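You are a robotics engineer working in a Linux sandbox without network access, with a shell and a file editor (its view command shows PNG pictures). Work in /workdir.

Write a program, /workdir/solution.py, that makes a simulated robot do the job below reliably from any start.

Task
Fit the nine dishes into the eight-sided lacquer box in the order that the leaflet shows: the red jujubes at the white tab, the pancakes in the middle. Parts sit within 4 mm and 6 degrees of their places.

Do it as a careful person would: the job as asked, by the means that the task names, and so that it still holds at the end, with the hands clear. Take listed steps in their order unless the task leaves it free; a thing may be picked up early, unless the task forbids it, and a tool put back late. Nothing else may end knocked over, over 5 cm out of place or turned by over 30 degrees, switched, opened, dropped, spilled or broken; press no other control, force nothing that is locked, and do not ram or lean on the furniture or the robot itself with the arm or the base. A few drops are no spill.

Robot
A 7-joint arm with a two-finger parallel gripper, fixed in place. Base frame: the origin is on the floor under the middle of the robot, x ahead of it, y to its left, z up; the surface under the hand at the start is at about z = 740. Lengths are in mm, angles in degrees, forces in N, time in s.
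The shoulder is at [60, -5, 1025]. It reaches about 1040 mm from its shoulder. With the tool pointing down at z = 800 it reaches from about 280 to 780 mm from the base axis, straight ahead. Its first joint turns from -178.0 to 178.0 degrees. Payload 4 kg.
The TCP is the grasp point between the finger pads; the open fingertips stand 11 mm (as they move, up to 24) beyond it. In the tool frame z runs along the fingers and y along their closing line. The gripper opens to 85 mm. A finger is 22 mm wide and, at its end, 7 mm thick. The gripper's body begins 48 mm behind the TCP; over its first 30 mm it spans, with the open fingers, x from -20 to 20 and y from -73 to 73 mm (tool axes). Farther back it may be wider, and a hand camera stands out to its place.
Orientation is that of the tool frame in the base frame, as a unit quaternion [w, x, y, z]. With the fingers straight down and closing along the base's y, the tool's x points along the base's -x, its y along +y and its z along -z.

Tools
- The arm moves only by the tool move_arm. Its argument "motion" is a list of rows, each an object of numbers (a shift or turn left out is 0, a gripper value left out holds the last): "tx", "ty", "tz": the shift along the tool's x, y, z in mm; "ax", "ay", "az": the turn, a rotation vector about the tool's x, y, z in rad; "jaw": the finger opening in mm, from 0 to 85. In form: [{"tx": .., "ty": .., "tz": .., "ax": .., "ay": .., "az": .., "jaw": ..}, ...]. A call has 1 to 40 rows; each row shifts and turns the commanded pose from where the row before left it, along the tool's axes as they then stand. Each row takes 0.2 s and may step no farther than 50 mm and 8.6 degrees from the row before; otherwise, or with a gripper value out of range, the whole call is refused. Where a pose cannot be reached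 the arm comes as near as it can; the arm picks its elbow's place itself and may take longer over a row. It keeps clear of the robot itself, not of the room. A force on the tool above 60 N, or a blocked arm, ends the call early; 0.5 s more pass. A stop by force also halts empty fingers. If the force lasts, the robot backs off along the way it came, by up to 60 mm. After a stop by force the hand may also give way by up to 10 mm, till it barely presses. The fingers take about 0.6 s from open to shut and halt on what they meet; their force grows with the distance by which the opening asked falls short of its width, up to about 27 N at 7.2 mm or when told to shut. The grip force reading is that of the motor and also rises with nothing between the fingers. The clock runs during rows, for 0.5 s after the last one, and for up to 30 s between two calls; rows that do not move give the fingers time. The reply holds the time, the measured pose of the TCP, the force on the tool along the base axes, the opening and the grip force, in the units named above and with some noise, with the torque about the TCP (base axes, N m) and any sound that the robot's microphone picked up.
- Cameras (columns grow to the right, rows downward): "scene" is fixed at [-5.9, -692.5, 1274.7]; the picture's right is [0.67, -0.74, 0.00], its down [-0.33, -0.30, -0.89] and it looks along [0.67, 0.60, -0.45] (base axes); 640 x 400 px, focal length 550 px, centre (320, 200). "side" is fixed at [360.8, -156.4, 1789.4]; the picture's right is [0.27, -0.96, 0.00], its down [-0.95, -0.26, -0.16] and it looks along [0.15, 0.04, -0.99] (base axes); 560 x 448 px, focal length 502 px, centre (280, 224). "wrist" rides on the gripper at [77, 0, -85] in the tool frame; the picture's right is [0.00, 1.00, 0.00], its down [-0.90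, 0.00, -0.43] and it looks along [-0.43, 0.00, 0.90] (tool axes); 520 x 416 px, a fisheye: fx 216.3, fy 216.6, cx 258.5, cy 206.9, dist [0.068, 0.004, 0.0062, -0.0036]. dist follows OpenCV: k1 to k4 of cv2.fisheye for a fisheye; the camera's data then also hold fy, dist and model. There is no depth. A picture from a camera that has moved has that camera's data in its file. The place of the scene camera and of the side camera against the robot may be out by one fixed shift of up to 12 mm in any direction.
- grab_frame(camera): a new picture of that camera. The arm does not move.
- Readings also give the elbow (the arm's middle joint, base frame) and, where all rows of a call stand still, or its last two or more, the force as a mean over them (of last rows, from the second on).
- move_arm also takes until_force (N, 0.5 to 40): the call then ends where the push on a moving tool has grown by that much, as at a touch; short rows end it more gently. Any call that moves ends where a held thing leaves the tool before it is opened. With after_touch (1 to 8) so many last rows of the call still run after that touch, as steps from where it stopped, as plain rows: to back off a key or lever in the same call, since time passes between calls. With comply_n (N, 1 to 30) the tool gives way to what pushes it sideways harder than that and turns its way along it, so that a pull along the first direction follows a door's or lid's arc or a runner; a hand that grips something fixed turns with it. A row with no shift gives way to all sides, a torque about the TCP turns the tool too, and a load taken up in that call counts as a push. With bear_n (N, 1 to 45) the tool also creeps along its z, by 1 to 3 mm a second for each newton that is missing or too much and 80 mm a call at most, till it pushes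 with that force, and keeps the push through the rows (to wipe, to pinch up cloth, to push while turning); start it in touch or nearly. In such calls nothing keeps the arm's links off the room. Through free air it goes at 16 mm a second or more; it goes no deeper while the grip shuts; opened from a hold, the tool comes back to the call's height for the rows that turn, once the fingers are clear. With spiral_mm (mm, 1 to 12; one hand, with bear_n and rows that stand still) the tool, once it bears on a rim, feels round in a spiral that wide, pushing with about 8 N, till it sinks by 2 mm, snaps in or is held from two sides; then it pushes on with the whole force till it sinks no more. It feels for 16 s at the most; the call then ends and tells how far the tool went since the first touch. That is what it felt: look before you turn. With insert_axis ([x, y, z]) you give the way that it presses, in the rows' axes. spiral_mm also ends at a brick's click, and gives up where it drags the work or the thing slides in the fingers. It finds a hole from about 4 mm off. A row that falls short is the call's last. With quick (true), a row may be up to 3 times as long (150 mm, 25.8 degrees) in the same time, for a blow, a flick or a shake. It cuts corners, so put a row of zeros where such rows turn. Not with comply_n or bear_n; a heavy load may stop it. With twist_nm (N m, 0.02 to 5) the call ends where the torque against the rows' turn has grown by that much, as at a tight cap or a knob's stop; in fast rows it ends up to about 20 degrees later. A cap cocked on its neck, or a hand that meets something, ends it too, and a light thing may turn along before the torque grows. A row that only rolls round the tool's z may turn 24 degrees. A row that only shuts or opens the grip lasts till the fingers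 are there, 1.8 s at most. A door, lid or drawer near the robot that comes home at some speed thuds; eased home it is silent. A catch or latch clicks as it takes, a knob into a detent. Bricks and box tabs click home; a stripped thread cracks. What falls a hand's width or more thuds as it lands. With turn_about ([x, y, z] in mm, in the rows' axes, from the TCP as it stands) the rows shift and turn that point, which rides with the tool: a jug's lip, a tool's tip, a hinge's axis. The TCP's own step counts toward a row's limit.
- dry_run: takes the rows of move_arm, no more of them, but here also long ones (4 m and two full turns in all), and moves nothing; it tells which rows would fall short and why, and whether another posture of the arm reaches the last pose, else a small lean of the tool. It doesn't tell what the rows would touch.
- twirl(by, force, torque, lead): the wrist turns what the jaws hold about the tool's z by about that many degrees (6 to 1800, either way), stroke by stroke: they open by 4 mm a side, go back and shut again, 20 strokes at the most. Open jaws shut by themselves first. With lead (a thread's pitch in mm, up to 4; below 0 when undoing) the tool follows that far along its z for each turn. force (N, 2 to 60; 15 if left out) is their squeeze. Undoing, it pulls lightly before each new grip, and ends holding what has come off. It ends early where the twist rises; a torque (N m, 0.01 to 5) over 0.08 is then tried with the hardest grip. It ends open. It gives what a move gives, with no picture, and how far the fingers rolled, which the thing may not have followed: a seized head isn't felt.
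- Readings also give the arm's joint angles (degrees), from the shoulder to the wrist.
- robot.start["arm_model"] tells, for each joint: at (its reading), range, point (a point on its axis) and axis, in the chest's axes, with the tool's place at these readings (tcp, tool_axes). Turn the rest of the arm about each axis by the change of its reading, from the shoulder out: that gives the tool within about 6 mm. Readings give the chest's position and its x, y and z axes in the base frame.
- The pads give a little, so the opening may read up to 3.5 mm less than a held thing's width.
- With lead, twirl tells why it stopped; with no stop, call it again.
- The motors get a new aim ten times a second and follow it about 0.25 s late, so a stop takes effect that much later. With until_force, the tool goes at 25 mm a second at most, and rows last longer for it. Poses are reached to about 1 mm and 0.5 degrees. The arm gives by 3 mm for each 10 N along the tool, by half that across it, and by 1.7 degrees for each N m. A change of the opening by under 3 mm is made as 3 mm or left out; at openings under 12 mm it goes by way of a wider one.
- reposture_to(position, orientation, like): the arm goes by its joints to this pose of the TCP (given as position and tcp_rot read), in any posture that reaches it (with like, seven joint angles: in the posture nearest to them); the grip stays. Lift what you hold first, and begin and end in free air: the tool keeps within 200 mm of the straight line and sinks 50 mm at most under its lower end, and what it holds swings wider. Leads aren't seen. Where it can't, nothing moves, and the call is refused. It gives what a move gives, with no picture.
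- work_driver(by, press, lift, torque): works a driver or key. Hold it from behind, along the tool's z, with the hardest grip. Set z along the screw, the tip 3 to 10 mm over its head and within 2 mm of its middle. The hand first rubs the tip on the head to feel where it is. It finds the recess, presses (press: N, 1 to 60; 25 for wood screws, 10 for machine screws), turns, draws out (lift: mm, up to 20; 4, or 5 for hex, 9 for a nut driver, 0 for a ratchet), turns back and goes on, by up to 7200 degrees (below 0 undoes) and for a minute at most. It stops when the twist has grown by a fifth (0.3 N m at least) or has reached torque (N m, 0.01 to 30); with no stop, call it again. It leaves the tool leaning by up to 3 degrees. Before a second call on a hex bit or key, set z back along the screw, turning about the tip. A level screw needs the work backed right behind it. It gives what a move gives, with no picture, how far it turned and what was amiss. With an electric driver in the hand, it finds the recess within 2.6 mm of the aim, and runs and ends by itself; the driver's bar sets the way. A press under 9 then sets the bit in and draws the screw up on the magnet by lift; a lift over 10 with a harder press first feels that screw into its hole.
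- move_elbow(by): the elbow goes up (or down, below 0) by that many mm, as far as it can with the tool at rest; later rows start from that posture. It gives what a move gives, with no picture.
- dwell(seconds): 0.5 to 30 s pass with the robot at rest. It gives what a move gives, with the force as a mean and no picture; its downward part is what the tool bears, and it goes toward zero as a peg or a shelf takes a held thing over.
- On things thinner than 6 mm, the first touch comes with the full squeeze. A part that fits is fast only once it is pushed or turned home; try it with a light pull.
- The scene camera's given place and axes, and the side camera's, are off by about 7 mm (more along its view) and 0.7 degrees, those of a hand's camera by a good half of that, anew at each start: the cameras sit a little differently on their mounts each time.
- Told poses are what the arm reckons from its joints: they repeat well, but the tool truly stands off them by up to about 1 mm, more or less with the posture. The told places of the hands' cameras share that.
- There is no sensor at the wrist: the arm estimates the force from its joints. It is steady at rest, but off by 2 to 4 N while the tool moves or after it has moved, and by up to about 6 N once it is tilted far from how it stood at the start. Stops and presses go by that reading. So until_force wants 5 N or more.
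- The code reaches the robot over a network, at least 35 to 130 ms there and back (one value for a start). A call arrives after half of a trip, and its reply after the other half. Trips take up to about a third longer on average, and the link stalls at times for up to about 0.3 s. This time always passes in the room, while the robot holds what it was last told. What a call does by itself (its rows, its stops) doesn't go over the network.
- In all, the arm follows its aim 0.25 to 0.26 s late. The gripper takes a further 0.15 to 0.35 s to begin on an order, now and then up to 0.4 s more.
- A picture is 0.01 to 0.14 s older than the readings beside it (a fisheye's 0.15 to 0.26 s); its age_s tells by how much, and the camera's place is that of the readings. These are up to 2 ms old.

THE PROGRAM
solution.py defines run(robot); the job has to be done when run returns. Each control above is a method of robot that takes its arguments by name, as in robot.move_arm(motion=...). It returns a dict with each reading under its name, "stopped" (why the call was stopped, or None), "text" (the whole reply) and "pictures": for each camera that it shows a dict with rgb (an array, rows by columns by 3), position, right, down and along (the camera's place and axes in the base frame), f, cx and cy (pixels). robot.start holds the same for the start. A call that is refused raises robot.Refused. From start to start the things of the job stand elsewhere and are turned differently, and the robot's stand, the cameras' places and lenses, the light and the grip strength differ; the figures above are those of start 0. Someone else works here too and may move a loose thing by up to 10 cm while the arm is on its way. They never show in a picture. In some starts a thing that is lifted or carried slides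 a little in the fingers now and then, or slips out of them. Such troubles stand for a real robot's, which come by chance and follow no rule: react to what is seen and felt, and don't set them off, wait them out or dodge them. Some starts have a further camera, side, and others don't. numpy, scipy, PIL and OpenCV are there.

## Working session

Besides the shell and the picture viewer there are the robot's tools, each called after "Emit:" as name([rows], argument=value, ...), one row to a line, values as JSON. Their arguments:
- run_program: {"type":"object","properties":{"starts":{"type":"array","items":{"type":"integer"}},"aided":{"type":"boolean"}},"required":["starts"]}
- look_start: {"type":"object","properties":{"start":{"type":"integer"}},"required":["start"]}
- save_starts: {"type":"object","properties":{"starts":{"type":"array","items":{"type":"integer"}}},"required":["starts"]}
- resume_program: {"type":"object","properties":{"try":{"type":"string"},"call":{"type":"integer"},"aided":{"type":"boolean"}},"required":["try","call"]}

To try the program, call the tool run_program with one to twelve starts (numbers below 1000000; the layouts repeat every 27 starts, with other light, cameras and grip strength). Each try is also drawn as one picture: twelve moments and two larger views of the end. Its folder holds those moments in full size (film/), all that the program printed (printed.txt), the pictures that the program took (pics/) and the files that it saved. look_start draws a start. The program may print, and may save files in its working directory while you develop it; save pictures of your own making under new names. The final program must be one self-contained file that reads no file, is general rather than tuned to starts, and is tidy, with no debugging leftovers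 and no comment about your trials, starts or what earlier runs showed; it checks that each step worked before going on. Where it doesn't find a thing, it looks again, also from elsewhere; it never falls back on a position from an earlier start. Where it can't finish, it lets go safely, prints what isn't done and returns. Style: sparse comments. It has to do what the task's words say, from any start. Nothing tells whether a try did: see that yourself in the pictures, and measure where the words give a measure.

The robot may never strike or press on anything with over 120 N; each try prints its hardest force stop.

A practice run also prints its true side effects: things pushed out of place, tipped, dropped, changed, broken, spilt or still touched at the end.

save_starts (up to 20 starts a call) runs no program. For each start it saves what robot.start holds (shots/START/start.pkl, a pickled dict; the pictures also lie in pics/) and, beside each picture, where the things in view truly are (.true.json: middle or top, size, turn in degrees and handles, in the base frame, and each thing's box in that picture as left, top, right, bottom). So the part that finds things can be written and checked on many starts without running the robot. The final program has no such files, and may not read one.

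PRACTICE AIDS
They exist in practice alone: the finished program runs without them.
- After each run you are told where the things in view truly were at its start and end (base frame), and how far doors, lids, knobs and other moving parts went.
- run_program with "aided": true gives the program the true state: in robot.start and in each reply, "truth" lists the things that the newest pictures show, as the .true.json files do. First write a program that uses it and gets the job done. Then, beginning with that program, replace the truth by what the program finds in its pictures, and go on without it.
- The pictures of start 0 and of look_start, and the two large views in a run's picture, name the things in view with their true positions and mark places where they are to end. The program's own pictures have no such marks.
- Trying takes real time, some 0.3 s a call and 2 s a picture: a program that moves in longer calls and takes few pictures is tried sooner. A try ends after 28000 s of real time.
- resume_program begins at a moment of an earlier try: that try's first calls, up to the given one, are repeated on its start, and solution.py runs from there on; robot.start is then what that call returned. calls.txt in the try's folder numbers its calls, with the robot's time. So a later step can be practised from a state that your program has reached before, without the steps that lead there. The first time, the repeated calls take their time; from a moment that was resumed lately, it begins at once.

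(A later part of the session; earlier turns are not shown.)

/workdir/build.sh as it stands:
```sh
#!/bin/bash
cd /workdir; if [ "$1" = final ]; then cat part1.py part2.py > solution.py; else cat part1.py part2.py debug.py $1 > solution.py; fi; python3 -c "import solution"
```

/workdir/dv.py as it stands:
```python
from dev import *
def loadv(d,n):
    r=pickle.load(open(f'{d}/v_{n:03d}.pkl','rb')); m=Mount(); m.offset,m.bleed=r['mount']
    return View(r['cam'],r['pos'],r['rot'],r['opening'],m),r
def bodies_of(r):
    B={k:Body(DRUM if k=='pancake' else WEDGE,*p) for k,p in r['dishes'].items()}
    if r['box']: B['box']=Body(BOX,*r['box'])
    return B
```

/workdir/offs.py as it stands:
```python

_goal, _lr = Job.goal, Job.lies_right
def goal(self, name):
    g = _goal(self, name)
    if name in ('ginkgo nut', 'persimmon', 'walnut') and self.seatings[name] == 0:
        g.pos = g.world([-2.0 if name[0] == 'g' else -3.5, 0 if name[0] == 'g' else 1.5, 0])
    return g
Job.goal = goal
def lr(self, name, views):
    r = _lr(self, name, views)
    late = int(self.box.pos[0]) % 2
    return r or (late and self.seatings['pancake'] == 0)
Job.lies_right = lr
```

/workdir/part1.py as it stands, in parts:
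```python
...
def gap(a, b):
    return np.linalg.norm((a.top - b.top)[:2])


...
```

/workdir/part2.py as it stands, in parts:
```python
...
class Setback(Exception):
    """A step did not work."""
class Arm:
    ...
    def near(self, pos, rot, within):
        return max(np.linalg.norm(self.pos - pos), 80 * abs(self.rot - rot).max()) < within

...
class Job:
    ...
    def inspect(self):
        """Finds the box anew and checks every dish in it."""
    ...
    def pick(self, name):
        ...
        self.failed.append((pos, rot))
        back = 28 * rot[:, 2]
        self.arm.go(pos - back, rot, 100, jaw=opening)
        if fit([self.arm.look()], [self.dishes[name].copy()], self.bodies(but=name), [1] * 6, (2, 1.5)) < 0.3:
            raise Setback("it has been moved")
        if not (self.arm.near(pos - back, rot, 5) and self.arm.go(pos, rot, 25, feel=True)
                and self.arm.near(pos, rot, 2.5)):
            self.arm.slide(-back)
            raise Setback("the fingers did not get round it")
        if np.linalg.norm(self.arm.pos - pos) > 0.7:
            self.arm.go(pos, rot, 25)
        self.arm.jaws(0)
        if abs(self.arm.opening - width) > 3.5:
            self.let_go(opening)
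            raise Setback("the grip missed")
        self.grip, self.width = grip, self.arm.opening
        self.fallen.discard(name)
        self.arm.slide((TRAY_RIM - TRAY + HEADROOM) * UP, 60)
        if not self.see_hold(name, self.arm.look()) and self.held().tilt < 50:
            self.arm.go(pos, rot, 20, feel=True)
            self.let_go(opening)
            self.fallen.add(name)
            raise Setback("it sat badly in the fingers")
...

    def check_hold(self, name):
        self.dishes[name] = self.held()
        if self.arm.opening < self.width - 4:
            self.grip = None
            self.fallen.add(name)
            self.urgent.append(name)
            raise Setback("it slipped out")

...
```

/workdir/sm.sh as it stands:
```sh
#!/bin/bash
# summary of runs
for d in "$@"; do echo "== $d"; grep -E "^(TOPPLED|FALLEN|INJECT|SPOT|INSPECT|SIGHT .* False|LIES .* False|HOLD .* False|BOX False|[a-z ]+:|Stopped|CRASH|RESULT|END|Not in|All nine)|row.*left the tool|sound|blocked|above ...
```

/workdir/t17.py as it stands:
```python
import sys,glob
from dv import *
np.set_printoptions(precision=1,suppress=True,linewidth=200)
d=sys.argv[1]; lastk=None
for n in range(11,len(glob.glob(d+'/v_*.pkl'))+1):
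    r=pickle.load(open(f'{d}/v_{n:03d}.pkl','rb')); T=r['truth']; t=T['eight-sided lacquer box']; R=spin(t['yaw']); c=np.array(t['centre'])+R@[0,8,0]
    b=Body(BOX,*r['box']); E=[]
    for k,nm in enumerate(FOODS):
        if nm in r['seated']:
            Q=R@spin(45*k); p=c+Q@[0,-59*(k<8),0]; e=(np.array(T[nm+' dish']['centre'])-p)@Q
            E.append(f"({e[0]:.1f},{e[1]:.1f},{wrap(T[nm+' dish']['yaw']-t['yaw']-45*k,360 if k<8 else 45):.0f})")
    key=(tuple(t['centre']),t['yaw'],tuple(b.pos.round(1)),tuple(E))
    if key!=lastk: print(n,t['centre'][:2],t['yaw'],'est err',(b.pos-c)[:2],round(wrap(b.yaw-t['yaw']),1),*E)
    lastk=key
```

```bash
cd /workdir && python3 - <<'E'
s=open('part2.py').read()
s=s.replace('''            raise Setback("the fingers did not get round it")''','''            self.miss(name, "the fingers did not get round it")''')
s=s.replace('''            raise Setback("the grip missed")''','''            self.miss(name, "the grip missed")''')
s=s.replace('''    def check_hold(self, name):''','''    def miss(self, name, reason):
        """Gives up a grasp, which may have shifted the box if that is near."""
        if gap(self.dishes[name], self.box) < 140:
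            self.inspect()
        raise Setback(reason)

    def check_hold(self, name):''')
open('part2.py','w').write(s)
E
sed -i 's/late = int(self.box.pos\[0\]) % 2/late = 1/' offs.py; ./build.sh offs.py
```

```text
(no output)
```

Emit:
run_program(starts=[135,136,139,142], aided=true)

```text
start 135: the program ran to its end; ended at 500 s after 361 calls; force stops 0; side effects: none; picture: runs/031_start135/film.png
truly, at the start (base frame, mm): eight-sided lacquer box middle [630.0, -43.0, 753.0], turned -90.0 degrees; jujube dish middle [690.0, -238.0, 760.0], turned -169.0 degrees; chestnut dish middle [672.0, 139.0, 760.0], turned -128.0 degrees; sesame sweet dish middle [536.0, 146.0, 760.0], turned -13.0 degrees; pine nut dish middle [530.0, -242.0, 760.0], turned 71.0 degrees; ginkgo nut dish middle [709.0, 231.0, 760.0], turned -92.0 degrees; persimmon dish middle [534.0, -411.0, 760.0], turned -99.0 degrees; walnut dish middle [668.0, -421.0, 760.0], turned -142.0 degrees; rice puff dish middle [542.0, 262.0, 760.0], turned 77.0 degrees; pancake dish middle [612.0, -325.0, 767.0], turned -79.0 degrees; cream feast tray middle [607.0, 200.0, 746.0], turned -93.0 degrees
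truly, at the end (base frame, mm): eight-sided lacquer box middle [639.0, -46.0, 753.0], turned -94.0 degrees; jujube dish middle [589.0, -41.0, 768.0], turned -94.0 degrees; chestnut dish middle [603.0, -85.0, 768.0], turned -49.0 degrees; sesame sweet dish middle [643.0, -105.0, 768.0], turned -4.0 degrees; pine nut dish middle [685.0, -92.0, 768.0], turned 41.0 degrees; ginkgo nut dish middle [706.0, -52.0, 768.0], turned 85.0 degrees; persimmon dish middle [693.0, -9.0, 768.0], turned 130.0 degrees; walnut dish middle [653.0, 12.0, 768.0], turned 176.0 degrees; rice puff dish middle [609.0, -1.0, 768.0], turned -139.0 degrees; pancake dish middle [648.0, -46.0, 775.0], turned -49.0 degrees; platter leaflet middle [872.0, -50.0, 873.0], turned -89.0 degrees; cream feast tray middle [607.0, 200.0, 746.0], turned -93.0 degrees; grey feast tray middle [612.0, -325.0, 746.0], turned -89.0 degrees
 1.1  0.2] 0.3 tilt 0.0
     col [5.09, 0.11, 0.25]
LIES pine nut True
INSPECT 9
   mv t498 [598.1  21.4 920.    2.5   0.3   0.1] err[ 0.2 -0.1  0.6 -0.1  0.  -0. ] F[ 1.1 -0.7 -0.3] w85.1 j[20 78 11]  
All nine dishes are in the box.
   mv t499 [593.7 -41.8 916.   -4.5   0.   -0. ] err[ 0.2 -0.2 -0.2  0.1 -0.1  0. ] F[ 0.5  0.2 -1.2] w85.1 j[22 80 11]  
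   look 105
   mv t500 [593.9 -42.  916.8  -4.4  -0.1   0. ] err[ 0.   0.1  0.2 -0.   0.   0. ] F[ 0.3 -0.1 -1.8] w85.1 j[22 79 11]  
RESULT OK [1.9 1.  0. ] [1.7 0.6 0.4 1.1 1.3 1.9 1.9 1.3 1.2]
END 500.4 105
                                                                                                                                                                                                                                                                                                                                                                                                                                                                                                                                                                                                                                                                                                                                                                                                                                                                                                                                                                                                                                                                                                                                                                                                                                                                                                                                                                                                                                                                                                                                                                                                                                                                                                                                                                                                                                                                                                                                                                                                           .

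start 136: the program ran to its end; ended at 456 s after 307 calls; force stops 0; side effects: none; picture: runs/031_start136/film.png
truly, at the start (base frame, mm): eight-sided lacquer box middle [626.0, 117.0, 753.0], turned -89.0 degrees; jujube dish middle [660.0, -66.0, 760.0], turned -167.0 degrees; chestnut dish middle [668.0, 297.0, 760.0], turned -125.0 degrees; sesame sweet dish middle [532.0, 297.0, 760.0], turned -10.0 degrees; pine nut dish middle [501.0, -76.0, 760.0], turned 73.0 degrees; ginkgo nut dish middle [685.0, 429.0, 760.0], turned 6.0 degrees; persimmon dish middle [511.0, -246.0, 760.0], turned -97.0 degrees; walnut dish middle [677.0, -264.0, 760.0], turned -101.0 degrees; rice puff dish middle [532.0, 413.0, 760.0], turned 80.0 degrees; pancake dish middle [586.0, -156.0, 767.0], turned -77.0 degrees; cream feast tray middle [600.0, 355.0, 746.0], turned -90.0 degrees
truly, at the end (base frame, mm): eight-sided lacquer box middle [629.0, 115.0, 753.0], turned -91.0 degrees; jujube dish middle [578.0, 116.0, 768.0], turned -91.0 degrees; chestnut dish middle [595.0, 73.0, 768.0], turned -46.0 degrees; sesame sweet dish middle [635.0, 56.0, 768.0], turned 0.0 degrees; pine nut dish middle [676.0, 72.0, 768.0], turned 44.0 degrees; ginkgo nut dish middle [695.0, 112.0, 768.0], turned 89.0 degrees; persimmon dish middle [680.0, 153.0, 768.0], turned 134.0 degrees; walnut dish middle [640.0, 172.0, 768.0], turned 179.0 degrees; rice puff dish middle [596.0, 158.0, 768.0], turned -136.0 degrees; pancake dish middle [637.0, 114.0, 775.0], turned -46.0 degrees; platter leaflet middle [874.0, 79.0, 873.0], turned -89.0 degrees; cream feast tray middle [600.0, 355.0, 746.0], turned -90.0 degrees; grey feast tray middle [586.0, -156.0,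 746.0], turned -87.0 degrees
 [681.1 152.9 752. ] y133.7 t0.0
SIGHT persimmon True [681.1 152.9 752. ] y133.7 t0.0
   mv t453 [684.1 181.8 920.   21.6  -9.2  -3.6] err[-0.2  0.3  0.2  0.   0.  -0.1] F[0.5 0.  1. ] w85.0 j[40 48 14]  
All nine dishes are in the box.
   mv t455 [584.5 103.3 916.   11.1   0.   -0. ] err[ 0.2  0.2  0.6  0.2 -0.   0.1] F[ 0.1 -0.7  0.5] w85.0 j[40 80 21]  
   look 92
   mv t456 [584.7 103.5 917.6  11.4  -0.    0.1] err[-0.1  0.3 -0.3  0.  -0.1 -0. ] F[-0.7 -0.4  0.2] w85.0 j[40 80 21]  
RESULT OK [2.9 1.  0. ] [0.1 1.  1.  2.  2.1 2.9 2.7 0.7 0.9]
END 456.0 92
                                                                                                                                                                                                                                                                                                                                                                                                                                                                                                                                                                                                                                                                                                                                                                                                                                                                                                                                                                                                                                                                                                                                                                                                                                                                                                                                                                                                                                                                                                                                                                                                                                                                                                                                                                                                                                                                           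                                                                                                                                .

start 139: the program ran to its end; ended at 425 s after 285 calls; force stops 0; side effects: none; picture: runs/031_start139/film.png
truly, at the start (base frame, mm): eight-sided lacquer box middle [518.0, -441.0, 753.0], turned -143.0 degrees; jujube dish middle [389.0, -604.0, 760.0], turned 155.0 degrees; chestnut dish middle [682.0, -333.0, 760.0], turned -170.0 degrees; sesame sweet dish middle [586.0, -237.0, 760.0], turned -55.0 degrees; pine nut dish middle [258.0, -512.0, 760.0], turned 35.0 degrees; ginkgo nut dish middle [768.0, -280.0, 760.0], turned -38.0 degrees; persimmon dish middle [161.0, -652.0, 760.0], turned -135.0 degrees; walnut dish middle [329.0, -709.0, 760.0], turned -127.0 degrees; rice puff dish middle [668.0, -155.0, 760.0], turned 35.0 degrees; pancake dish middle [275.0, -628.0, 767.0], turned -115.0 degrees
truly, at the end (base frame, mm): eight-sided lacquer box middle [519.0, -443.0, 753.0], turned -144.0 degrees; jujube dish middle [488.0, -402.0, 768.0], turned -144.0 degrees; chestnut dish middle [465.0, -440.0, 768.0], turned -99.0 degrees; sesame sweet dish middle [476.0, -484.0, 768.0], turned -54.0 degrees; pine nut dish middle [513.0, -508.0, 768.0], turned -9.0 degrees; ginkgo nut dish middle [556.0, -498.0, 768.0], turned 36.0 degrees; persimmon dish middle [580.0, -461.0, 768.0], turned 81.0 degrees; walnut dish middle [572.0, -418.0, 768.0], turned 126.0 degrees; rice puff dish middle [534.0, -391.0, 768.0], turned 170.0 degrees; pancake dish middle [523.0, -450.0, 775.0], turned -100.0 degrees; platter leaflet middle [693.0, -608.0, 873.0], turned -135.0 degrees; cream feast tray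 middle [675.0, -244.0, 746.0], turned -135.0 degrees; grey feast tray middle [275.0, -628.0, 746.0], turned -125.0 degrees
2. ] y80.1 t0.0
SIGHT persimmon True [ 580.8 -461.2  752. ] y80.1 t0.0
   mv t422 [ 605.  -446.4  920.   -31.7   -8.5    5.4] err[ 0.5 -0.3 -0.3  0.   0.   0. ] F[-1.4  0.4  0.3] w85.1 j[ 9 16  6]  
All nine dishes are in the box.
   mv t424 [ 484.1 -412.3  916.   -44.2    0.    -0. ] err[-0.3  0.2  0.3 -0.1 -0.1  0. ] F[-1.1  1.2  0.8] w85.1 j[ 6 65  3]  
   look 86
   mv t425 [ 483.8 -412.1  917.3  -44.3   -0.1    0. ] err[0.3 0.1 0.  0.  0.  0. ] F[-0.6  1.4  0.2] w85.1 j[ 6 64  3]  
RESULT OK [3.3 1.  0. ] [1.1 0.5 0.2 1.5 2.5 3.  3.3 1.1 0.9]
END 425.3 86
                                                                                                                                                                                                                                                                                                                                                                                                                                                                                                                                                                                                                                                                                                                                                                                                                                                                                                                                                                                                                                                                                                                                                                                                                                                                                                                                                                                                                                                                                                                                                                                                                                                                                                                                                                             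                                                                                                                                                                                                                              .

start 142: the program ran to its end; ended at 547 s after 367 calls; force stops 0; side effects: none; picture: runs/031_start142/film.png
truly, at the start (base frame, mm): eight-sided lacquer box middle [517.0, -413.0, 753.0], turned -135.0 degrees; jujube dish middle [421.0, -596.0, 760.0], turned 150.0 degrees; chestnut dish middle [682.0, -333.0, 760.0], turned -170.0 degrees; sesame sweet dish middle [586.0, -237.0, 760.0], turned -55.0 degrees; pine nut dish middle [298.0, -494.0, 760.0], turned 30.0 degrees; ginkgo nut dish middle [757.0, -240.0, 760.0], turned -115.0 degrees; persimmon dish middle [189.0, -625.0, 760.0], turned -140.0 degrees; walnut dish middle [273.0, -707.0, 760.0], turned -118.0 degrees; rice puff dish middle [668.0, -155.0, 760.0], turned 35.0 degrees; pancake dish middle [305.0, -610.0, 767.0], turned -120.0 degrees; grey feast tray middle [305.0, -610.0, 746.0], turned -130.0 degrees
truly, at the end (base frame, mm): eight-sided lacquer box middle [515.0, -417.0, 753.0], turned -137.0 degrees; jujube dish middle [480.0, -380.0, 768.0], turned -137.0 degrees; chestnut dish middle [461.0, -420.0, 768.0], turned -92.0 degrees; sesame sweet dish middle [476.0, -461.0, 768.0], turned -47.0 degrees; pine nut dish middle [515.0, -481.0, 768.0], turned -3.0 degrees; ginkgo nut dish middle [557.0, -467.0, 768.0], turned 42.0 degrees; persimmon dish middle [578.0, -428.0, 768.0], turned 87.0 degrees; walnut dish middle [564.0, -384.0, 768.0], turned 132.0 degrees; rice puff dish middle [522.0, -364.0, 768.0], turned 177.0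 degrees; pancake dish middle [520.0, -423.0, 775.0], turned -93.0 degrees; cream feast tray middle [675.0, -244.0, 746.0], turned -135.0 degrees; platter leaflet middle [718.0, -584.0, 873.0], turned -136.0 degrees; grey feast tray middle [305.0, -610.0, 746.0], turned -130.0 degrees
0.0
     col [4.84, 0.6, 0.67]
LIES persimmon True
INSPECT 9
   mv t544 [ 523.1 -338.4  920.   -36.3    0.4    0.5] err[-0.2 -0.8  0.3 -0.  -0.  -0.1] F[ 0.3 -0.8 -1.4] w85.3 j[ 6 68  3]  
All nine dishes are in the box.
   mv t546 [ 479.2 -385.2  916.   -42.6    0.    -0. ] err[-0.4  0.9  0.1 -0.3 -0.2 -0.2] F[-0.8 -1.4 -0.2] w85.3 j[ 7 71  4]  
   look 114
   mv t547 [ 478.8 -384.3  917.1  -42.9   -0.2   -0.2] err[ 0.3 -0.1  0.   0.1  0.  -0. ] F[-0.7 -1.4 -0.3] w85.3 j[ 8 71  4]  
RESULT FAIL [3.8 1.  0. ] [0.4 0.9 2.5 3.5 3.8 3.4 1.4 0.5 0.5]
END 546.9 114
                                                                                                                                                                                                                                                                                                                                                                                                                                                                                                                                                                                                                                                                                                                                                                                                                                                                                                                                                                                                                                                                                                                                                                                                                                                                                                                                                                                                                                                                                                                                                                                                           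                                                                                                                                                                                                                                                                                                                                                                                                .
```

```bash
cd /workdir && N=70 W=150 ./sm.sh runs/031_*; python3 t17.py runs/031_start142 | cut -c1-190 | tail -22
```

```text
== runs/031_start135
SPOT [ 401.7 -285.9  744. ] y-99.3 t0.0
LIES persimmon False
SPOT [ 402.5 -286.2  744. ] y-142.1 t0.0
walnut: it does not go down into its place
SPOT [411.4  53.5 744. ] y177.2 t0.0
LIES persimmon False
INSPECT 6
   mv t449 [ 613.3 -324.   834.4  -33.8   -0.1   -0.1] err[-0.1  0.  -0.2  0.   0.   0.1] F[ 0.  -1.1  0.9] w6.4 j[28 56 10]  stopped in row 5: the he
pancake: it slipped out
FALLEN pancake 93 7 s 0.90 [ 611.7 -324.2  767.3] y12 t0 true ([611.0, -324.0, 767.0], -78.0, 0)
INSPECT 9
All nine dishes are in the box.
RESULT OK [1.9 1.  0. ] [1.7 0.6 0.4 1.1 1.3 1.9 1.9 1.3 1.2]
END 500.4 105
== runs/031_start136
chestnut: it has been moved
SIGHT chestnut False [669.4 296.5 744.2] y-125.3 t0.0
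SPOT [399.1 375.2 744. ] y6.7 t0.0
SPOT [427.8  33.9 744. ] y-96.9 t0.0
SPOT [428.5  32.4 744. ] y-101.7 t0.0
LIES persimmon False
INSPECT 8
All nine dishes are in the box.
RESULT OK [2.9 1.  0. ] [0.1 1.  1.  2.  2.1 2.9 2.7 0.7 0.9]
END 456.0 92
== runs/031_start139
jujube: it has been moved
SIGHT jujube False [ 388.8 -604.   743.7] y155.0 t0.0
SPOT [531. -94. 744.] y-37.2 t0.0
SPOT [ 266.8 -367.8  744. ] y-127.1 t0.0
LIES persimmon False
INSPECT 8
All nine dishes are in the box.
RESULT OK [3.3 1.  0. ] [1.1 0.5 0.2 1.5 2.5 3.  3.3 1.1 0.9]
END 425.3 86
== runs/031_start142
LIES ginkgo nut False
   mv t294 [ 667.8 -153.8  816.8 -145.     0.1   -0.2] err[ 0.7 -0.4 -0.5  0.  -0.1  0.2] F[-0.2 -2.  -1.2] w0.0 j[  28   62 -116]  stopped in row 5: 
rice puff: it slipped out
FALLEN rice puff 59 10 s 0.90 [ 666.  -151.3  759.9] y35 t0 true ([666.0, -152.0, 760.0], 35.0, 0)
   mv t331 [ 523.  -362.7  835.  -183.     0.1    0.6] err[ 7.8 62.2 -1.8 46.3 -0.1 -0.2] F[-0.2 -0.7  0. ] w42.9 j[ 32  80 -85]  stopped in row 26: t
rice puff: it slipped out
FALLEN rice puff 67 10 s 0.78 [ 514.4 -292.3  756.6] y-110 t7 true ([516.0, -293.0, 756.0], -109.0, 0)
LIES walnut False
INSPECT 8
walnut: the pancakes have to come out first
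SPOT [ 396.7 -200.8  744. ] y-138.7 t0.0
pancake: it has been moved
SIGHT pancake False [ 395.6 -199.   740.5] y-137.8 t0.0
INSPECT 9
All nine dishes are in the box.
RESULT FAIL [3.8 1.  0. ] [0.4 0.9 2.5 3.5 3.8 3.4 1.4 0.5 0.5]
END 546.9 114
29 [516.0, -413.0] -135.0 est err [0.2 1.4] -0.2 (0.7,-0.6,0) (0.3,-0.7,0) (-0.2,0.3,0)
34 [516.0, -413.0] -135.0 est err [-0.3  1.3] -0.2 (0.7,-0.6,0) (0.3,-0.7,0) (-0.2,0.3,0) (0.3,-0.3,0)
35 [516.0, -413.0] -135.0 est err [-0.1  1.2] -0.3 (0.7,-0.6,0) (0.3,-0.7,0) (-0.2,0.3,0) (0.3,-0.3,0)
40 [516.0, -413.0] -135.0 est err [-0.1  1.1] -0.1 (0.7,-0.6,-1) (0.3,-0.7,0) (-1.6,-1.1,0) (-2.7,0.7,0)
41 [515.0, -413.0] -136.0 est err [1.  1.2] 0.9 (0.9,0.1,0) (1.3,0.5,1) (-0.6,0.4,1) (-1.5,0.7,1)
42 [515.0, -415.0] -136.0 est err [-0.3  3.1] 0.2 (0.2,-0.6,0) (-0.7,-0.6,0) (-2.0,0.4,0) (-2.6,1.7,0) (-2.4,2.6,0)
43 [515.0, -415.0] -136.0 est err [-1.   1.2] -0.4 (0.2,-0.6,0) (-0.7,-0.6,0) (-2.0,0.4,0) (-2.6,1.7,0) (-2.4,2.6,0)
48 [514.0, -416.0] -137.0 est err [0.  2.4] 0.6 (0.4,0.1,0) (0.2,-0.5,0) (-1.0,0.5,0) (-2.4,0.7,0) (-2.7,1.1,1) (-2.1,1.3,1)
49 [514.0, -416.0] -137.0 est err [-0.3  0.8] -0.0 (0.4,0.1,0) (0.2,-0.5,0) (-1.0,0.5,0) (-2.4,0.7,0) (-2.7,1.1,1) (-2.1,1.3,1)
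54 [515.0, -417.0] -137.0 est err [-1.1  1.7] -0.3 (0.4,0.1,0) (-0.8,-0.5,0) (-1.7,-0.2,0) (-3.4,0.7,0) (-3.4,1.8,0) (-3.1,1.3,-1) (-3.4,1.3,-1)
55 [515.0, -417.0] -137.0 est err [-0.9  0.2] -1.0 (0.4,0.1,0) (-0.8,-0.5,0) (-1.7,-0.2,0) (-3.4,0.7,0) (-3.4,1.8,0) (-3.1,1.3,-1) (-3.4,1.3,-1)
76 [515.0, -417.0] -137.0 est err [-1.   1.5] -1.1 (0.4,0.1,0) (-0.8,-0.5,0) (-1.7,-0.2,0) (-3.4,0.7,0) (-3.4,1.8,0) (-3.1,1.3,-1) (-2.7,2.0,-1) (0.5,0.1,-1)
77 [515.0, -417.0] -137.0 est err [-0.8  1. ] -0.7 (0.4,0.1,0) (-0.8,-0.5,0) (-1.7,-0.2,0) (-3.4,0.7,0) (-3.4,1.8,0) (-3.1,1.3,-1) (-2.7,2.0,-1) (0.5,0.1,-1)
82 [515.0, -417.0] -137.0 est err [-1.1  0.4] -0.5 (0.4,0.1,0) (-0.8,-0.5,0) (-1.7,-0.2,0) (-3.4,0.7,-1) (-3.4,1.8,-1) (-3.1,1.3,-1) (-2.7,2.0,-1) (0.5,0.1,-1) (1.2,-0.9,0)
83 [515.0, -417.0] -137.0 est err [-0.9  0.6] -0.6 (0.4,0.1,0) (-0.8,-0.5,0) (-1.7,-0.2,0) (-3.4,0.7,-1) (-3.4,1.8,-1) (-3.1,1.3,-1) (-2.7,2.0,-1) (0.5,0.1,-1) (1.2,-0.9,0)
85 [515.0, -417.0] -137.0 est err [-1.2  0.8] -0.5 (0.4,0.1,0) (-0.8,-0.5,0) (-1.7,-0.2,0) (-3.4,0.7,-1) (-3.4,1.8,-1) (-3.1,1.3,-1) (0.5,0.1,-1) (1.2,-0.9,0)
87 [515.0, -417.0] -137.0 est err [-1.2  0.8] -0.5 (0.4,0.1,0) (-0.8,-0.5,0) (-1.7,-0.2,0) (-3.4,0.7,-1) (-3.4,1.8,-1) (-3.1,1.3,-1) (0.5,0.1,-1)
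96 [515.0, -417.0] -137.0 est err [-0.4  0.7] -1.1 (0.4,0.1,0) (-0.8,-0.5,0) (-2.4,0.5,0) (-3.4,0.7,-1) (-3.4,1.8,-1) (-3.1,1.3,-1) (-1.3,0.7,-1) (0.5,0.1,-1)
97 [515.0, -417.0] -137.0 est err [-0.3  0.9] -0.8 (0.4,0.1,0) (-0.8,-0.5,0) (-2.4,0.5,0) (-3.4,0.7,-1) (-3.4,1.8,-1) (-3.1,1.3,-1) (-1.3,0.7,-1) (0.5,0.1,-1)
111 [515.0, -417.0] -137.0 est err [-0.7  1.4] -0.7 (0.4,0.1,0) (-0.8,-0.5,0) (-2.4,0.5,0) (-3.4,0.7,-1) (-3.4,1.8,-1) (-3.1,1.3,-1) (-1.3,0.7,-1) (0.5,0.1,-1) (0.4,-0.2,-1)
112 [515.0, -417.0] -137.0 est err [-0.5  0.7] -0.7 (0.4,0.1,0) (-0.8,-0.5,0) (-2.4,0.5,0) (-3.4,0.7,-1) (-3.4,1.8,-1) (-3.1,1.3,-1) (-1.3,0.7,-1) (0.5,0.1,-1) (0.4,-0.2,-1)
114 [515.0, -417.0] -137.0 est err [-0.8  0.4] -0.8 (0.4,0.1,0) (-0.8,-0.5,0) (-2.4,0.5,0) (-3.4,0.7,-1) (-3.4,1.8,-1) (-3.1,1.3,-1) (-1.3,0.7,-1) (0.5,0.1,-1) (0.4,-0.2,-1)
```

```bash
cd /workdir && cp part1.py part1_v6.py && cp part2.py part2_v6.py && ./build.sh inject.py
```

```text
(no output)
```

Emit:
run_program(starts=[144,145,146,147,148,149,150,151], aided=true)

```text
start 144: the program ran to its end; ended at 651 s after 436 calls; force stops 0; side effects: none; picture: runs/032_start144/film.png
truly, at the start (base frame, mm): eight-sided lacquer box middle [596.0, 73.0, 753.0], turned -90.0 degrees; jujube dish middle [656.0, -120.0, 760.0], turned -169.0 degrees; chestnut dish middle [668.0, 247.0, 760.0], turned -125.0 degrees; sesame sweet dish middle [532.0, 247.0, 760.0], turned -10.0 degrees; pine nut dish middle [496.0, -123.0, 760.0], turned 71.0 degrees; ginkgo nut dish middle [701.0, 363.0, 760.0], turned -94.0 degrees; persimmon dish middle [500.0, -293.0, 760.0], turned -99.0 degrees; walnut dish middle [674.0, -316.0, 760.0], turned -131.0 degrees; rice puff dish middle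 [532.0, 363.0, 760.0], turned 80.0 degrees; pancake dish middle [578.0, -207.0, 767.0], turned -79.0 degrees; cream feast tray middle [600.0, 305.0, 746.0], turned -90.0 degrees
truly, at the end (base frame, mm): eight-sided lacquer box middle [596.0, 73.0, 753.0], turned -90.0 degrees; jujube dish middle [545.0, 74.0, 768.0], turned -89.0 degrees; chestnut dish middle [562.0, 31.0, 768.0], turned -45.0 degrees; sesame sweet dish middle [604.0, 13.0, 768.0], turned 0.0 degrees; pine nut dish middle [646.0, 31.0, 768.0], turned 45.0 degrees; ginkgo nut dish middle [663.0, 72.0, 768.0], turned 90.0 degrees; persimmon dish middle [646.0, 114.0, 768.0], turned 135.0 degrees; walnut dish middle [605.0, 132.0, 768.0], turned -180.0 degrees; rice puff dish middle [563.0, 115.0, 768.0], turned -135.0 degrees; pancake dish middle [603.0, 72.0, 775.0], turned -45.0 degrees; cream feast tray middle [600.0, 305.0, 746.0], turned -90.0 degrees; grey feast tray middle [578.0, -207.0, 746.0], turned -89.0 degrees; platter leaflet middle [869.0, 1.0, 873.0], turned -90.0 degrees
0.92 d [ 0.7 -1.2  0.4] 0.4 tilt 0.0
     col [5.55, 0.01, 0.06]
LIES pancake True
INSPECT 9
   mv t648 [541.3 128.7 920.   15.1   0.1   0.2] err[-0.1 -0.3  0.3 -0.   0.   0. ] F[0.1 1.4 0.4] w85.1 j[-7 86 -3]  
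All nine dishes are in the box.
   mv t650 [549.5  65.6 916.    7.6   0.   -0. ] err[-0.1 -0.1 -0.2 -0.2  0.2  0.1] F[-0.2  0.2  0.3] w85.1 j[-4 88 -2]  
   look 142
   mv t651 [549.4  65.5 916.8   7.5   0.2   0.1] err[0.  0.3 0.3 0.  0.  0. ] F[0.3 0.2 0.5] w85.1 j[-5 88 -2]  
RESULT OK [1.4 1.  0. ] [1.  0.4 1.  0.4 1.  0.8 1.  0.8 1.4]
END 651.0 142
                                                                                                                                                                                                                                                                                                                                                                                                                                                                                                                                                                                                                                                                                                                                                                                                                                                                                                                                                                                                                                                                                                                                                                                                                                                                                                                                                                                                                                                                                                                                                                                                                                                                                                                                                                                                                                                                                                                                                                                                           .

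start 145: the program ran to its end; ended at 1275 s after 497 calls; force stops 0; side effects: none; picture: runs/032_start145/film.png
truly, at the start (base frame, mm): eight-sided lacquer box middle [611.0, 6.0, 753.0], turned -91.0 degrees; jujube dish middle [671.0, -180.0, 760.0], turned -169.0 degrees; chestnut dish middle [668.0, 193.0, 760.0], turned -130.0 degrees; sesame sweet dish middle [532.0, 203.0, 760.0], turned -15.0 degrees; pine nut dish middle [511.0, -181.0, 760.0], turned 71.0 degrees; ginkgo nut dish middle [691.0, 316.0, 760.0], turned -107.0 degrees; persimmon dish middle [513.0, -351.0, 760.0], turned -99.0 degrees; walnut dish middle [687.0, -330.0, 760.0], turned 91.0 degrees; rice puff dish middle [541.0, 319.0, 760.0], turned 75.0 degrees; pancake dish middle [592.0, -265.0, 767.0], turned -79.0 degrees; cream feast tray middle [605.0, 256.0, 746.0], turned -95.0 degrees
truly, at the end (base frame, mm): eight-sided lacquer box middle [611.0, 7.0, 753.0], turned -91.0 degrees; jujube dish middle [560.0, 10.0, 768.0], turned -92.0 degrees; chestnut dish middle [576.0, -34.0, 768.0], turned -47.0 degrees; sesame sweet dish middle [364.0, -169.0, 756.0], turned -4.0 degrees; pine nut dish middle [511.0, -181.0, 760.0], turned 71.0 degrees; ginkgo nut dish middle [691.0, 316.0, 760.0], turned -107.0 degrees; persimmon dish middle [513.0, -351.0, 760.0], turned -99.0 degrees; walnut dish middle [687.0, -330.0, 760.0], turned 91.0 degrees; rice puff dish middle [541.0, 319.0, 760.0], turned 75.0 degrees; pancake dish middle [592.0, -265.0, 767.0], turned -79.0 degrees; cream feast tray middle [605.0, 256.0, 746.0], turned -95.0 degrees; platter leaflet middle [871.0, 16.0, 873.0], turned -91.0 degrees; grey feast tray middle [592.0, -265.0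, 746.0], turned -89.0 degrees
  mv t1271 [625.8 293.3 960.8  27.4   0.2   0.2] err[ 0.2 -0.3  0.  -0.   0.   0. ] F[ 0.8 -0.3 -0.1] w85.3 j[15 44  6]  
Not in the box: sesame sweet, pine nut, ginkgo nut, persimmon, walnut, rice puff, pancake
   mv t1274 [564.5   7.  916.    0.8   0.   -0. ] err[-0.   0.2  0.7  0.  -0.   0.1] F[1.3 0.5 0. ] w85.3 j[22 86 12]  
   look 221
   mv t1275 [564.5   7.2 917.7   0.8  -0.    0.1] err[ 0.1 -0.1 -0.3  0.   0.   0. ] F[1.4 0.7 0.4] w85.3 j[22 86 12]  
RESULT FAIL [425.6 164.  180. ] [  2.1   0.6 279.8 208.3 310.5 425.6 401.6 272.3 273.3]
END 1275.4 221
                                                                                                                                                                                                                                                                                                                                                                                                                                                                                                                                                                                                                                                                                                                                                                                                                                                                                                                                                                                                                                                                                                                                                                                                                                                                                                                                                                                                                                                                                                                                                                                                                                                                                                                                                                                                                                                                          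                                                                                                                                 .

start 146: the program ran to its end; ended at 724 s after 464 calls; force stops 0; side effects: none; picture: runs/032_start146/film.png
truly, at the start (base frame, mm): eight-sided lacquer box middle [603.0, 57.0, 753.0], turned -81.0 degrees; jujube dish middle [694.0, -154.0, 760.0], turned -172.0 degrees; chestnut dish middle [669.0, 251.0, 760.0], turned -127.0 degrees; sesame sweet dish middle [533.0, 255.0, 760.0], turned -12.0 degrees; pine nut dish middle [534.0, -148.0, 760.0], turned 68.0 degrees; ginkgo nut dish middle [672.0, 367.0, 760.0], turned -72.0 degrees; persimmon dish middle [528.0, -318.0, 760.0], turned -102.0 degrees; walnut dish middle [688.0, -324.0, 760.0], turned -77.0 degrees; rice puff dish middle [536.0, 371.0, 760.0], turned 78.0 degrees; pancake dish middle [610.0, -255.0, 767.0], turned 178.0 degrees; cream feast tray middle [602.0, 311.0, 746.0], turned -92.0 degrees
truly, at the end (base frame, mm): eight-sided lacquer box middle [604.0, 57.0, 753.0], turned -81.0 degrees; jujube dish middle [553.0, 50.0, 768.0], turned -81.0 degrees; chestnut dish middle [576.0, 12.0, 768.0], turned -36.0 degrees; sesame sweet dish middle [620.0, 0.0, 768.0], turned 9.0 degrees; pine nut dish middle [660.0, 24.0, 768.0], turned 54.0 degrees; ginkgo nut dish middle [670.0, 68.0, 768.0], turned 99.0 degrees; persimmon dish middle [648.0, 106.0, 768.0], turned 144.0 degrees; walnut dish middle [603.0, 117.0, 768.0], turned -171.0 degrees; rice puff dish middle [564.0, 94.0, 768.0], turned -126.0 degrees; pancake dish middle [611.0, 59.0, 775.0], turned -171.0 degrees; cream feast tray middle [602.0, 311.0, 746.0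], turned -92.0 degrees; platter leaflet middle [870.0, 60.0, 873.0], turned -90.0 degrees; grey feast tray middle [611.0, -236.0, 746.0], turned -92.0 degrees
 -0.1  0.2] 2.1 tilt 0.0
     col [5.51, 0.04, 0.07]
LIES pancake True
INSPECT 9
   mv t721 [551.3 116.6 920.   13.3   0.   -0. ] err[-0.1 -0.1  1.  -0.   0.   0. ] F[ 0.8 -0.9 -1.7] w85.2 j[ 4 86  2]  
All nine dishes are in the box.
   mv t722 [556.2  53.3 916.    6.1   0.   -0. ] err[ 0.1 -0.3 -0.5  0.1 -0.1 -0.1] F[-0.7 -1.4 -0.5] w85.2 j[ 6 87  4]  
   look 154
   mv t724 [556.3  53.  916.5   6.2  -0.1  -0.1] err[ 0.1  0.3  0.3 -0.   0.   0. ] F[-0.4 -0.7 -0.9] w85.2 j[ 6 87  4]  
RESULT OK [1.9 0.  0. ] [1.2 1.9 1.1 0.6 0.5 1.4 0.6 1.1 1.2]
END 723.7 154
                                                                                                                                                                                                                                                                                                                                                                                                                                                                                                                                                                                                                                                                                                                                                                                                                                                                                                                                                                                                                                                                                                                                                                                                                                                                                                                                                                                                                                                                                                                                                                                                                                                                                                                                         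                                                                                                                                                                                                                                                                  .

start 147: the program ran to its end; ended at 714 s after 468 calls; force stops 0; side effects: none; picture: runs/032_start147/film.png
truly, at the start (base frame, mm): eight-sided lacquer box middle [603.0, 95.0, 753.0], turned -94.0 degrees; jujube dish middle [646.0, -94.0, 760.0], turned -164.0 degrees; chestnut dish middle [668.0, 297.0, 760.0], turned -125.0 degrees; sesame sweet dish middle [532.0, 297.0, 760.0], turned -10.0 degrees; pine nut dish middle [487.0, -111.0, 760.0], turned 76.0 degrees; ginkgo nut dish middle [688.0, 396.0, 760.0], turned -167.0 degrees; persimmon dish middle [505.0, -280.0, 760.0], turned -94.0 degrees; walnut dish middle [668.0, -280.0, 760.0], turned -169.0 degrees; rice puff dish middle [532.0, 413.0, 760.0], turned 80.0 degrees; pancake dish middle [575.0, -187.0, 767.0], turned -74.0 degrees; cream feast tray middle [600.0, 355.0, 746.0], turned -90.0 degrees
truly, at the end (base frame, mm): eight-sided lacquer box middle [604.0, 94.0, 753.0], turned -94.0 degrees; jujube dish middle [552.0, 98.0, 768.0], turned -94.0 degrees; chestnut dish middle [567.0, 55.0, 768.0], turned -49.0 degrees; sesame sweet dish middle [607.0, 35.0, 768.0], turned -4.0 degrees; pine nut dish middle [651.0, 49.0, 768.0], turned 41.0 degrees; ginkgo nut dish middle [671.0, 90.0, 768.0], turned 86.0 degrees; persimmon dish middle [657.0, 132.0, 768.0], turned 131.0 degrees; walnut dish middle [617.0, 153.0, 768.0], turned 176.0 degrees; rice puff dish middle [574.0, 139.0, 768.0], turned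 -140.0 degrees; pancake dish middle [612.0, 93.0, 775.0], turned -49.0 degrees; platter leaflet middle [862.0, 101.0, 873.0], turned -90.0 degrees; grey feast tray middle [575.0, -187.0, 746.0], turned -84.0 degrees; cream feast tray middle [600.0, 355.0, 746.0], turned -90.0 degrees
 0.94 d [-0.3  0.1  0.1] 0.3 tilt 0.0
     col [4.23, 0.44, 0.39]
LIES walnut True
INSPECT 9
   mv t712 [549.1 146.1 920.   16.3  -0.    0.2] err[-0.1  0.7  0.5 -0.1  0.  -0.1] F[-1.  -0.2 -0.6] w85.2 j[-9 84 -5]  
All nine dishes are in the box.
   mv t713 [558.4  83.8 916.    9.5   0.   -0. ] err[ 0.1 -0.8  0.1  0.2  0.   0. ] F[1.5 0.8 1.3] w85.2 j[-7 85 -3]  
   look 152
   mv t714 [558.5  83.  917.1   9.8   0.   -0. ] err[0.3 0.2 0.1 0.  0.  0. ] F[2.2 0.9 0.5] w85.2 j[-7 85 -3]  
RESULT OK [1.3 1.  0. ] [1.2 0.5 1.  0.3 0.7 0.5 1.1 1.3 0.4]
END 714.2 152
                                                                                                                                                                                                                                                                                                                                                                                                                                                                                                                                                                                                                                                                                                                                                                                                                                                                                                                                                                                                                                                                                                                                                                                                                                                                                                                                                                                                                                                                                                                                                                                                           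                                                                                                                                                                                                                                                                                                                                                                                                .

start 148: the program ran to its end; ended at 654 s after 435 calls; force stops 0; side effects: none; picture: runs/032_start148/film.png
truly, at the start (base frame, mm): eight-sided lacquer box middle [523.0, -438.0, 753.0], turned -137.0 degrees; jujube dish middle [418.0, -625.0, 760.0], turned 136.0 degrees; chestnut dish middle [682.0, -333.0, 760.0], turned -170.0 degrees; sesame sweet dish middle [586.0, -237.0, 760.0], turned -55.0 degrees; pine nut dish middle [323.0, -496.0, 760.0], turned 16.0 degrees; ginkgo nut dish middle [773.0, -278.0, 760.0], turned -79.0 degrees; persimmon dish middle [186.0, -597.0, 760.0], turned -154.0 degrees; walnut dish middle [270.0, -738.0, 760.0], turned 171.0 degrees; rice puff dish middle [668.0, -155.0, 760.0], turned 35.0 degrees; pancake dish middle [302.0, -611.0, 767.0], turned -134.0 degrees; grey feast tray middle [302.0, -611.0, 746.0], turned -144.0 degrees
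truly, at the end (base frame, mm): eight-sided lacquer box middle [523.0, -438.0, 753.0], turned -137.0 degrees; jujube dish middle [489.0, -400.0, 768.0], turned -137.0 degrees; chestnut dish middle [470.0, -441.0, 768.0], turned -91.0 degrees; sesame sweet dish middle [486.0, -483.0, 768.0], turned -47.0 degrees; pine nut dish middle [527.0, -503.0, 768.0], turned -2.0 degrees; ginkgo nut dish middle [570.0, -487.0, 768.0], turned 43.0 degrees; persimmon dish middle [588.0, -446.0, 768.0], turned 88.0 degrees; walnut dish middle [573.0, -404.0, 768.0], turned 133.0 degrees; rice puff dish middle [532.0, -384.0, 768.0], turned 178.0 degrees; pancake dish middle [528.0, -443.0, 775.0], turned -92.0 degrees; platter leaflet middle [693.0, -608.0, 873.0], turned -135.0 degrees; cream feast tray middle [675.0, -244.0, 746.0], turned -135.0 degrees; grey feast tray middle [302.0, -611.0, 746.0], turned -144.0 degrees
ilt 0.0
     col [4.18, 1.08, 0.14]
LIES jujube True
INSPECT 9
   mv t651 [ 533.8 -359.9  920.   -37.4   -0.    -0.1] err[-0.5  0.2  0.3  0.   0.   0. ] F[ 0.5  0.8 -0.9] w85.2 j[-12  63  -5]  
All nine dishes are in the box.
   mv t653 [ 489.2 -406.2  916.   -43.4    0.    -0. ] err[-0.3 -0.6  0.3  0.4 -0.1 -0.1] F[0.5 1.7 0.2] w85.2 j[-10  64  -4]  
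   look 137
   mv t654 [ 488.9 -406.8  917.3  -43.1   -0.1   -0.1] err[0.4 0.2 0.  0.  0.  0. ] F[ 0.2  1.3 -0.6] w85.2 j[-10  64  -4]  
RESULT OK [1.7 1.  0. ] [1.1 0.9 1.3 0.6 1.3 0.6 1.4 1.7 1. ]
END 654.0 137
                                                                                                                                                                                                                                                                                                                                                                                                                                                                                                                                                                                                                                                                                                                                                                                                                                                                                                                                                                                                                                                                                                                                                                                                                                                                                                                                                                                                                                                                                                                                                                                                                                                                                                                                                                                                                                                                                                                                                                                                           .

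start 149: the program ran to its end; ended at 957 s after 574 calls; force stops 0; side effects: none; picture: runs/032_start149/film.png
truly, at the start (base frame, mm): eight-sided lacquer box middle [406.0, -470.0, 753.0], turned -132.0 degrees; jujube dish middle [331.0, -665.0, 760.0], turned 148.0 degrees; chestnut dish middle [612.0, -404.0, 760.0], turned -170.0 degrees; sesame sweet dish middle [516.0, -307.0, 760.0], turned -55.0 degrees; pine nut dish middle [213.0, -558.0, 760.0], turned 28.0 degrees; ginkgo nut dish middle [718.0, -349.0, 760.0], turned -156.0 degrees; persimmon dish middle [99.0, -684.0, 760.0], turned -142.0 degrees; walnut dish middle [280.0, -753.0, 760.0], turned 43.0 degrees; rice puff dish middle [598.0, -225.0, 760.0], turned 35.0 degrees; pancake dish middle [215.0, -674.0, 767.0], turned -122.0 degrees; cream feast tray middle [605.0, -315.0, 746.0], turned -135.0 degrees
truly, at the end (base frame, mm): eight-sided lacquer box middle [409.0, -486.0, 753.0], turned -134.0 degrees; jujube dish middle [371.0, -451.0, 768.0], turned 46.0 degrees; chestnut dish middle [356.0, -493.0, 768.0], turned -89.0 degrees; sesame sweet dish middle [373.0, -534.0, 768.0], turned -44.0 degrees; pine nut dish middle [414.0, -550.0, 768.0], turned 1.0 degrees; ginkgo nut dish middle [455.0, -533.0, 768.0], turned 46.0 degrees; persimmon dish middle [474.0, -490.0, 768.0], turned 91.0 degrees; walnut dish middle [455.0, -449.0, 768.0], turned 135.0 degrees; rice puff dish middle [412.0, -432.0, 768.0], turned -179.0 degrees; pancake dish middle [414.0, -490.0, 775.0], turned -89.0 degrees; cream feast tray middle [605.0, -314.0, 746.0], turned -135.0 degrees; grey feast tray middle [215.0, -674.0, 746.0], turned -132.0 degrees; platter leaflet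 middle [657.0, -639.0, 873.0], turned -136.0 degrees
.04, 0.16, 1.01]
LIES chestnut True
INSPECT 9
   mv t954 [ 434.5 -409.5  920.   -47.6    0.1    0.2] err[-0.1 -0.4  0.4  0.  -0.2 -0.1] F[ 0.4 -0.6 -1.7] w85.0 j[-12  73  -6]  
All nine dishes are in the box.
   mv t956 [ 382.4 -446.   916.   -54.1    0.    -0. ] err[ 0.1  0.5  0.1 -0.1  0.1 -0.1] F[ 0.3 -0.1 -0.5] w85.0 j[-10  75  -5]  
   look 195
   mv t957 [ 382.5 -445.5  917.1  -54.3    0.1   -0.1] err[-0.3 -0.3  0.   0.   0.   0. ] F[ 1.  -1.   0.8] w85.0 j[-10  75  -5]  
RESULT FAIL [  2.2 180.  180. ] [1.4 0.5 0.8 1.9 2.2 0.6 0.7 1.8 1.7]
END 957.0 195
                                                                                                                                                                                                                                                                                                                                                                                                                                                                                                                                                                                                                                                                                                                                                                                                                                                                                                                                                                                                                                                                                                                                                                                                                                                                                                                                                                                                                                                                                                                                                                                                                                                                                                                                                                                                                                                   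                                                                                                                                                        .

start 150: the program ran to its end; ended at 1453 s after 609 calls; force stops 0; side effects: none; picture: runs/032_start150/film.png
truly, at the start (base frame, mm): eight-sided lacquer box middle [539.0, -383.0, 753.0], turned -133.0 degrees; jujube dish middle [450.0, -569.0, 760.0], turned 142.0 degrees; chestnut dish middle [718.0, -298.0, 760.0], turned -170.0 degrees; sesame sweet dish middle [622.0, -201.0, 760.0], turned -55.0 degrees; pine nut dish middle [342.0, -450.0, 760.0], turned 22.0 degrees; ginkgo nut dish middle [821.0, -240.0, 760.0], turned 166.0 degrees; persimmon dish middle [216.0, -564.0, 760.0], turned -148.0 degrees; walnut dish middle [313.0, -690.0, 760.0], turned 50.0 degrees; rice puff dish middle [704.0, -119.0, 760.0], turned 35.0 degrees; pancake dish middle [333.0, -567.0, 767.0], turned -128.0 degrees; grey feast tray middle [333.0, -567.0, 746.0], turned -138.0 degrees
truly, at the end (base frame, mm): eight-sided lacquer box middle [539.0, -383.0, 753.0], turned -134.0 degrees; jujube dish middle [505.0, -348.0, 768.0], turned -132.0 degrees; chestnut dish middle [486.0, -390.0, 768.0], turned -88.0 degrees; sesame sweet dish middle [505.0, -429.0, 768.0], turned -43.0 degrees; pine nut dish middle [547.0, -447.0, 768.0], turned 2.0 degrees; ginkgo nut dish middle [555.0, -113.0, 761.0], turned -103.0 degrees; persimmon dish middle [216.0, -564.0, 760.0], turned -148.0 degrees; walnut dish middle [313.0, -690.0, 760.0], turned 50.0 degrees; rice puff dish middle [704.0, -119.0, 760.0], turned 35.0 degrees; pancake dish middle [333.0, -567.0, 767.0], turned -128.0 degrees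; cream feast tray middle [711.0, -209.0, 746.0], turned -135.0 degrees; platter leaflet middle [704.0, -587.0, 873.0], turned -138.0 degrees; grey feast tray middle [333.0, -567.0, 746.0], turned -138.0 degrees
n
   mv t1449 [ 722.9 -166.7  956.5  -14.1   -1.1   -3.2] err[-0.2 -0.5  0.1 -0.1 -0.   0. ] F[ 0.5  0.9 -3.3] w85.1 j[36 33 10]  
Not in the box: ginkgo nut, persimmon, walnut, rice puff, pancake
   mv t1452 [ 502.5 -353.4  916.   -38.6    0.    -0. ] err[ 0.8 -0.5  1.1  0.3  0.1 -0. ] F[ 0.6  1.4 -1. ] w85.1 j[44 72 22]  
   look 264
   mv t1453 [ 503.3 -353.9  918.1  -38.3    0.1   -0. ] err[ 0.2  0.2  0.4  0.  -0.1  0. ] F[ 0.2  1.9 -1.8] w85.1 j[44 72 22]  
RESULT FAIL [439. 149. 166.] [  2.7   0.5   2.3   1.3 318.3 426.1 439.  264.7 277. ]
END 1452.9 264
                                                                                                                                                                                                                                                                                                                                                                                                                                                                                                                                                                                                                                                                                                                                                                                                                                                                                                                                                                                                                                                                                                                                                                                                                                                                                                                                                                                                                                                                                                                                                                                                                                                                                     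                                                                                                                                                                                                                                                                                                                      .

start 151: the program ran to its end; ended at 724 s after 462 calls; force stops 0; side effects: none; picture: runs/032_start151/film.png
truly, at the start (base frame, mm): eight-sided lacquer box middle [631.0, 39.0, 753.0], turned -96.0 degrees; jujube dish middle [683.0, -150.0, 760.0], turned -167.0 degrees; chestnut dish middle [668.0, 247.0, 760.0], turned -125.0 degrees; sesame sweet dish middle [532.0, 247.0, 760.0], turned -10.0 degrees; pine nut dish middle [523.0, -158.0, 760.0], turned 73.0 degrees; ginkgo nut dish middle [699.0, 374.0, 760.0], turned -7.0 degrees; persimmon dish middle [531.0, -328.0, 760.0], turned -97.0 degrees; walnut dish middle [708.0, -296.0, 760.0], turned -146.0 degrees; rice puff dish middle [532.0, 363.0, 760.0], turned 80.0 degrees; pancake dish middle [607.0, -239.0, 767.0], turned -77.0 degrees
truly, at the end (base frame, mm): eight-sided lacquer box middle [631.0, 40.0, 753.0], turned -96.0 degrees; jujube dish middle [581.0, 46.0, 768.0], turned -96.0 degrees; chestnut dish middle [593.0, 2.0, 768.0], turned -51.0 degrees; sesame sweet dish middle [632.0, -20.0, 768.0], turned -6.0 degrees; pine nut dish middle [677.0, -7.0, 768.0], turned 39.0 degrees; ginkgo nut dish middle [699.0, 33.0, 768.0], turned 84.0 degrees; persimmon dish middle [686.0, 76.0, 768.0], turned 129.0 degrees; walnut dish middle [646.0, 98.0, 768.0], turned 174.0 degrees; rice puff dish middle [603.0, 85.0, 768.0], turned -141.0 degrees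; pancake dish middle [639.0, 39.0, 775.0], turned -51.0 degrees; platter leaflet middle [869.0, 48.0, 873.0], turned -89.0 degrees; cream feast tray middle [600.0, 305.0, 746.0], turned -90.0 degrees; grey feast tray middle [607.0, -239.0, 746.0], turned -87.0 degrees
.  0.  0.1] 0.3 tilt 0.0
     col [5.2, 0.11, 0.26]
LIES pine nut True
INSPECT 9
   mv t722 [581.1  98.3 920.   10.4  -0.    0.2] err[ 0.6  0.2  0.3 -0.   0.   0. ] F[-1.4  2.1  0.8] w85.0 j[ 7 80  4]  
All nine dishes are in the box.
   mv t723 [584.9  35.7 916.    3.9   0.   -0. ] err[-0.2 -0.2  0.   0.3  0.1  0.2] F[-0.7  1.7  1. ] w85.0 j[ 9 81  5]  
   look 149
   mv t724 [584.7  35.5 917.    4.2   0.1   0.2] err[ 0.1  0.2 -0.9 -0.   0.   0. ] F[-0.8  1.8  1. ] w85.0 j[ 9 81  5]  
RESULT OK [1.4 0.  0. ] [1.  0.1 0.9 1.  1.4 1.2 0.9 1.2 0.2]
END 724.2 149
                                                                                                                                                                                                                                                                                                                                                                                                                                                                                                                                                                                                                                                                                                                                                                                                                                                                                                                                                                                                                                                                                                                                                                                                                                                                                                                                                                                                                                                                                                                                                                                                                           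                                                                                                                                                                                                                                                                                                                                                                                .
```

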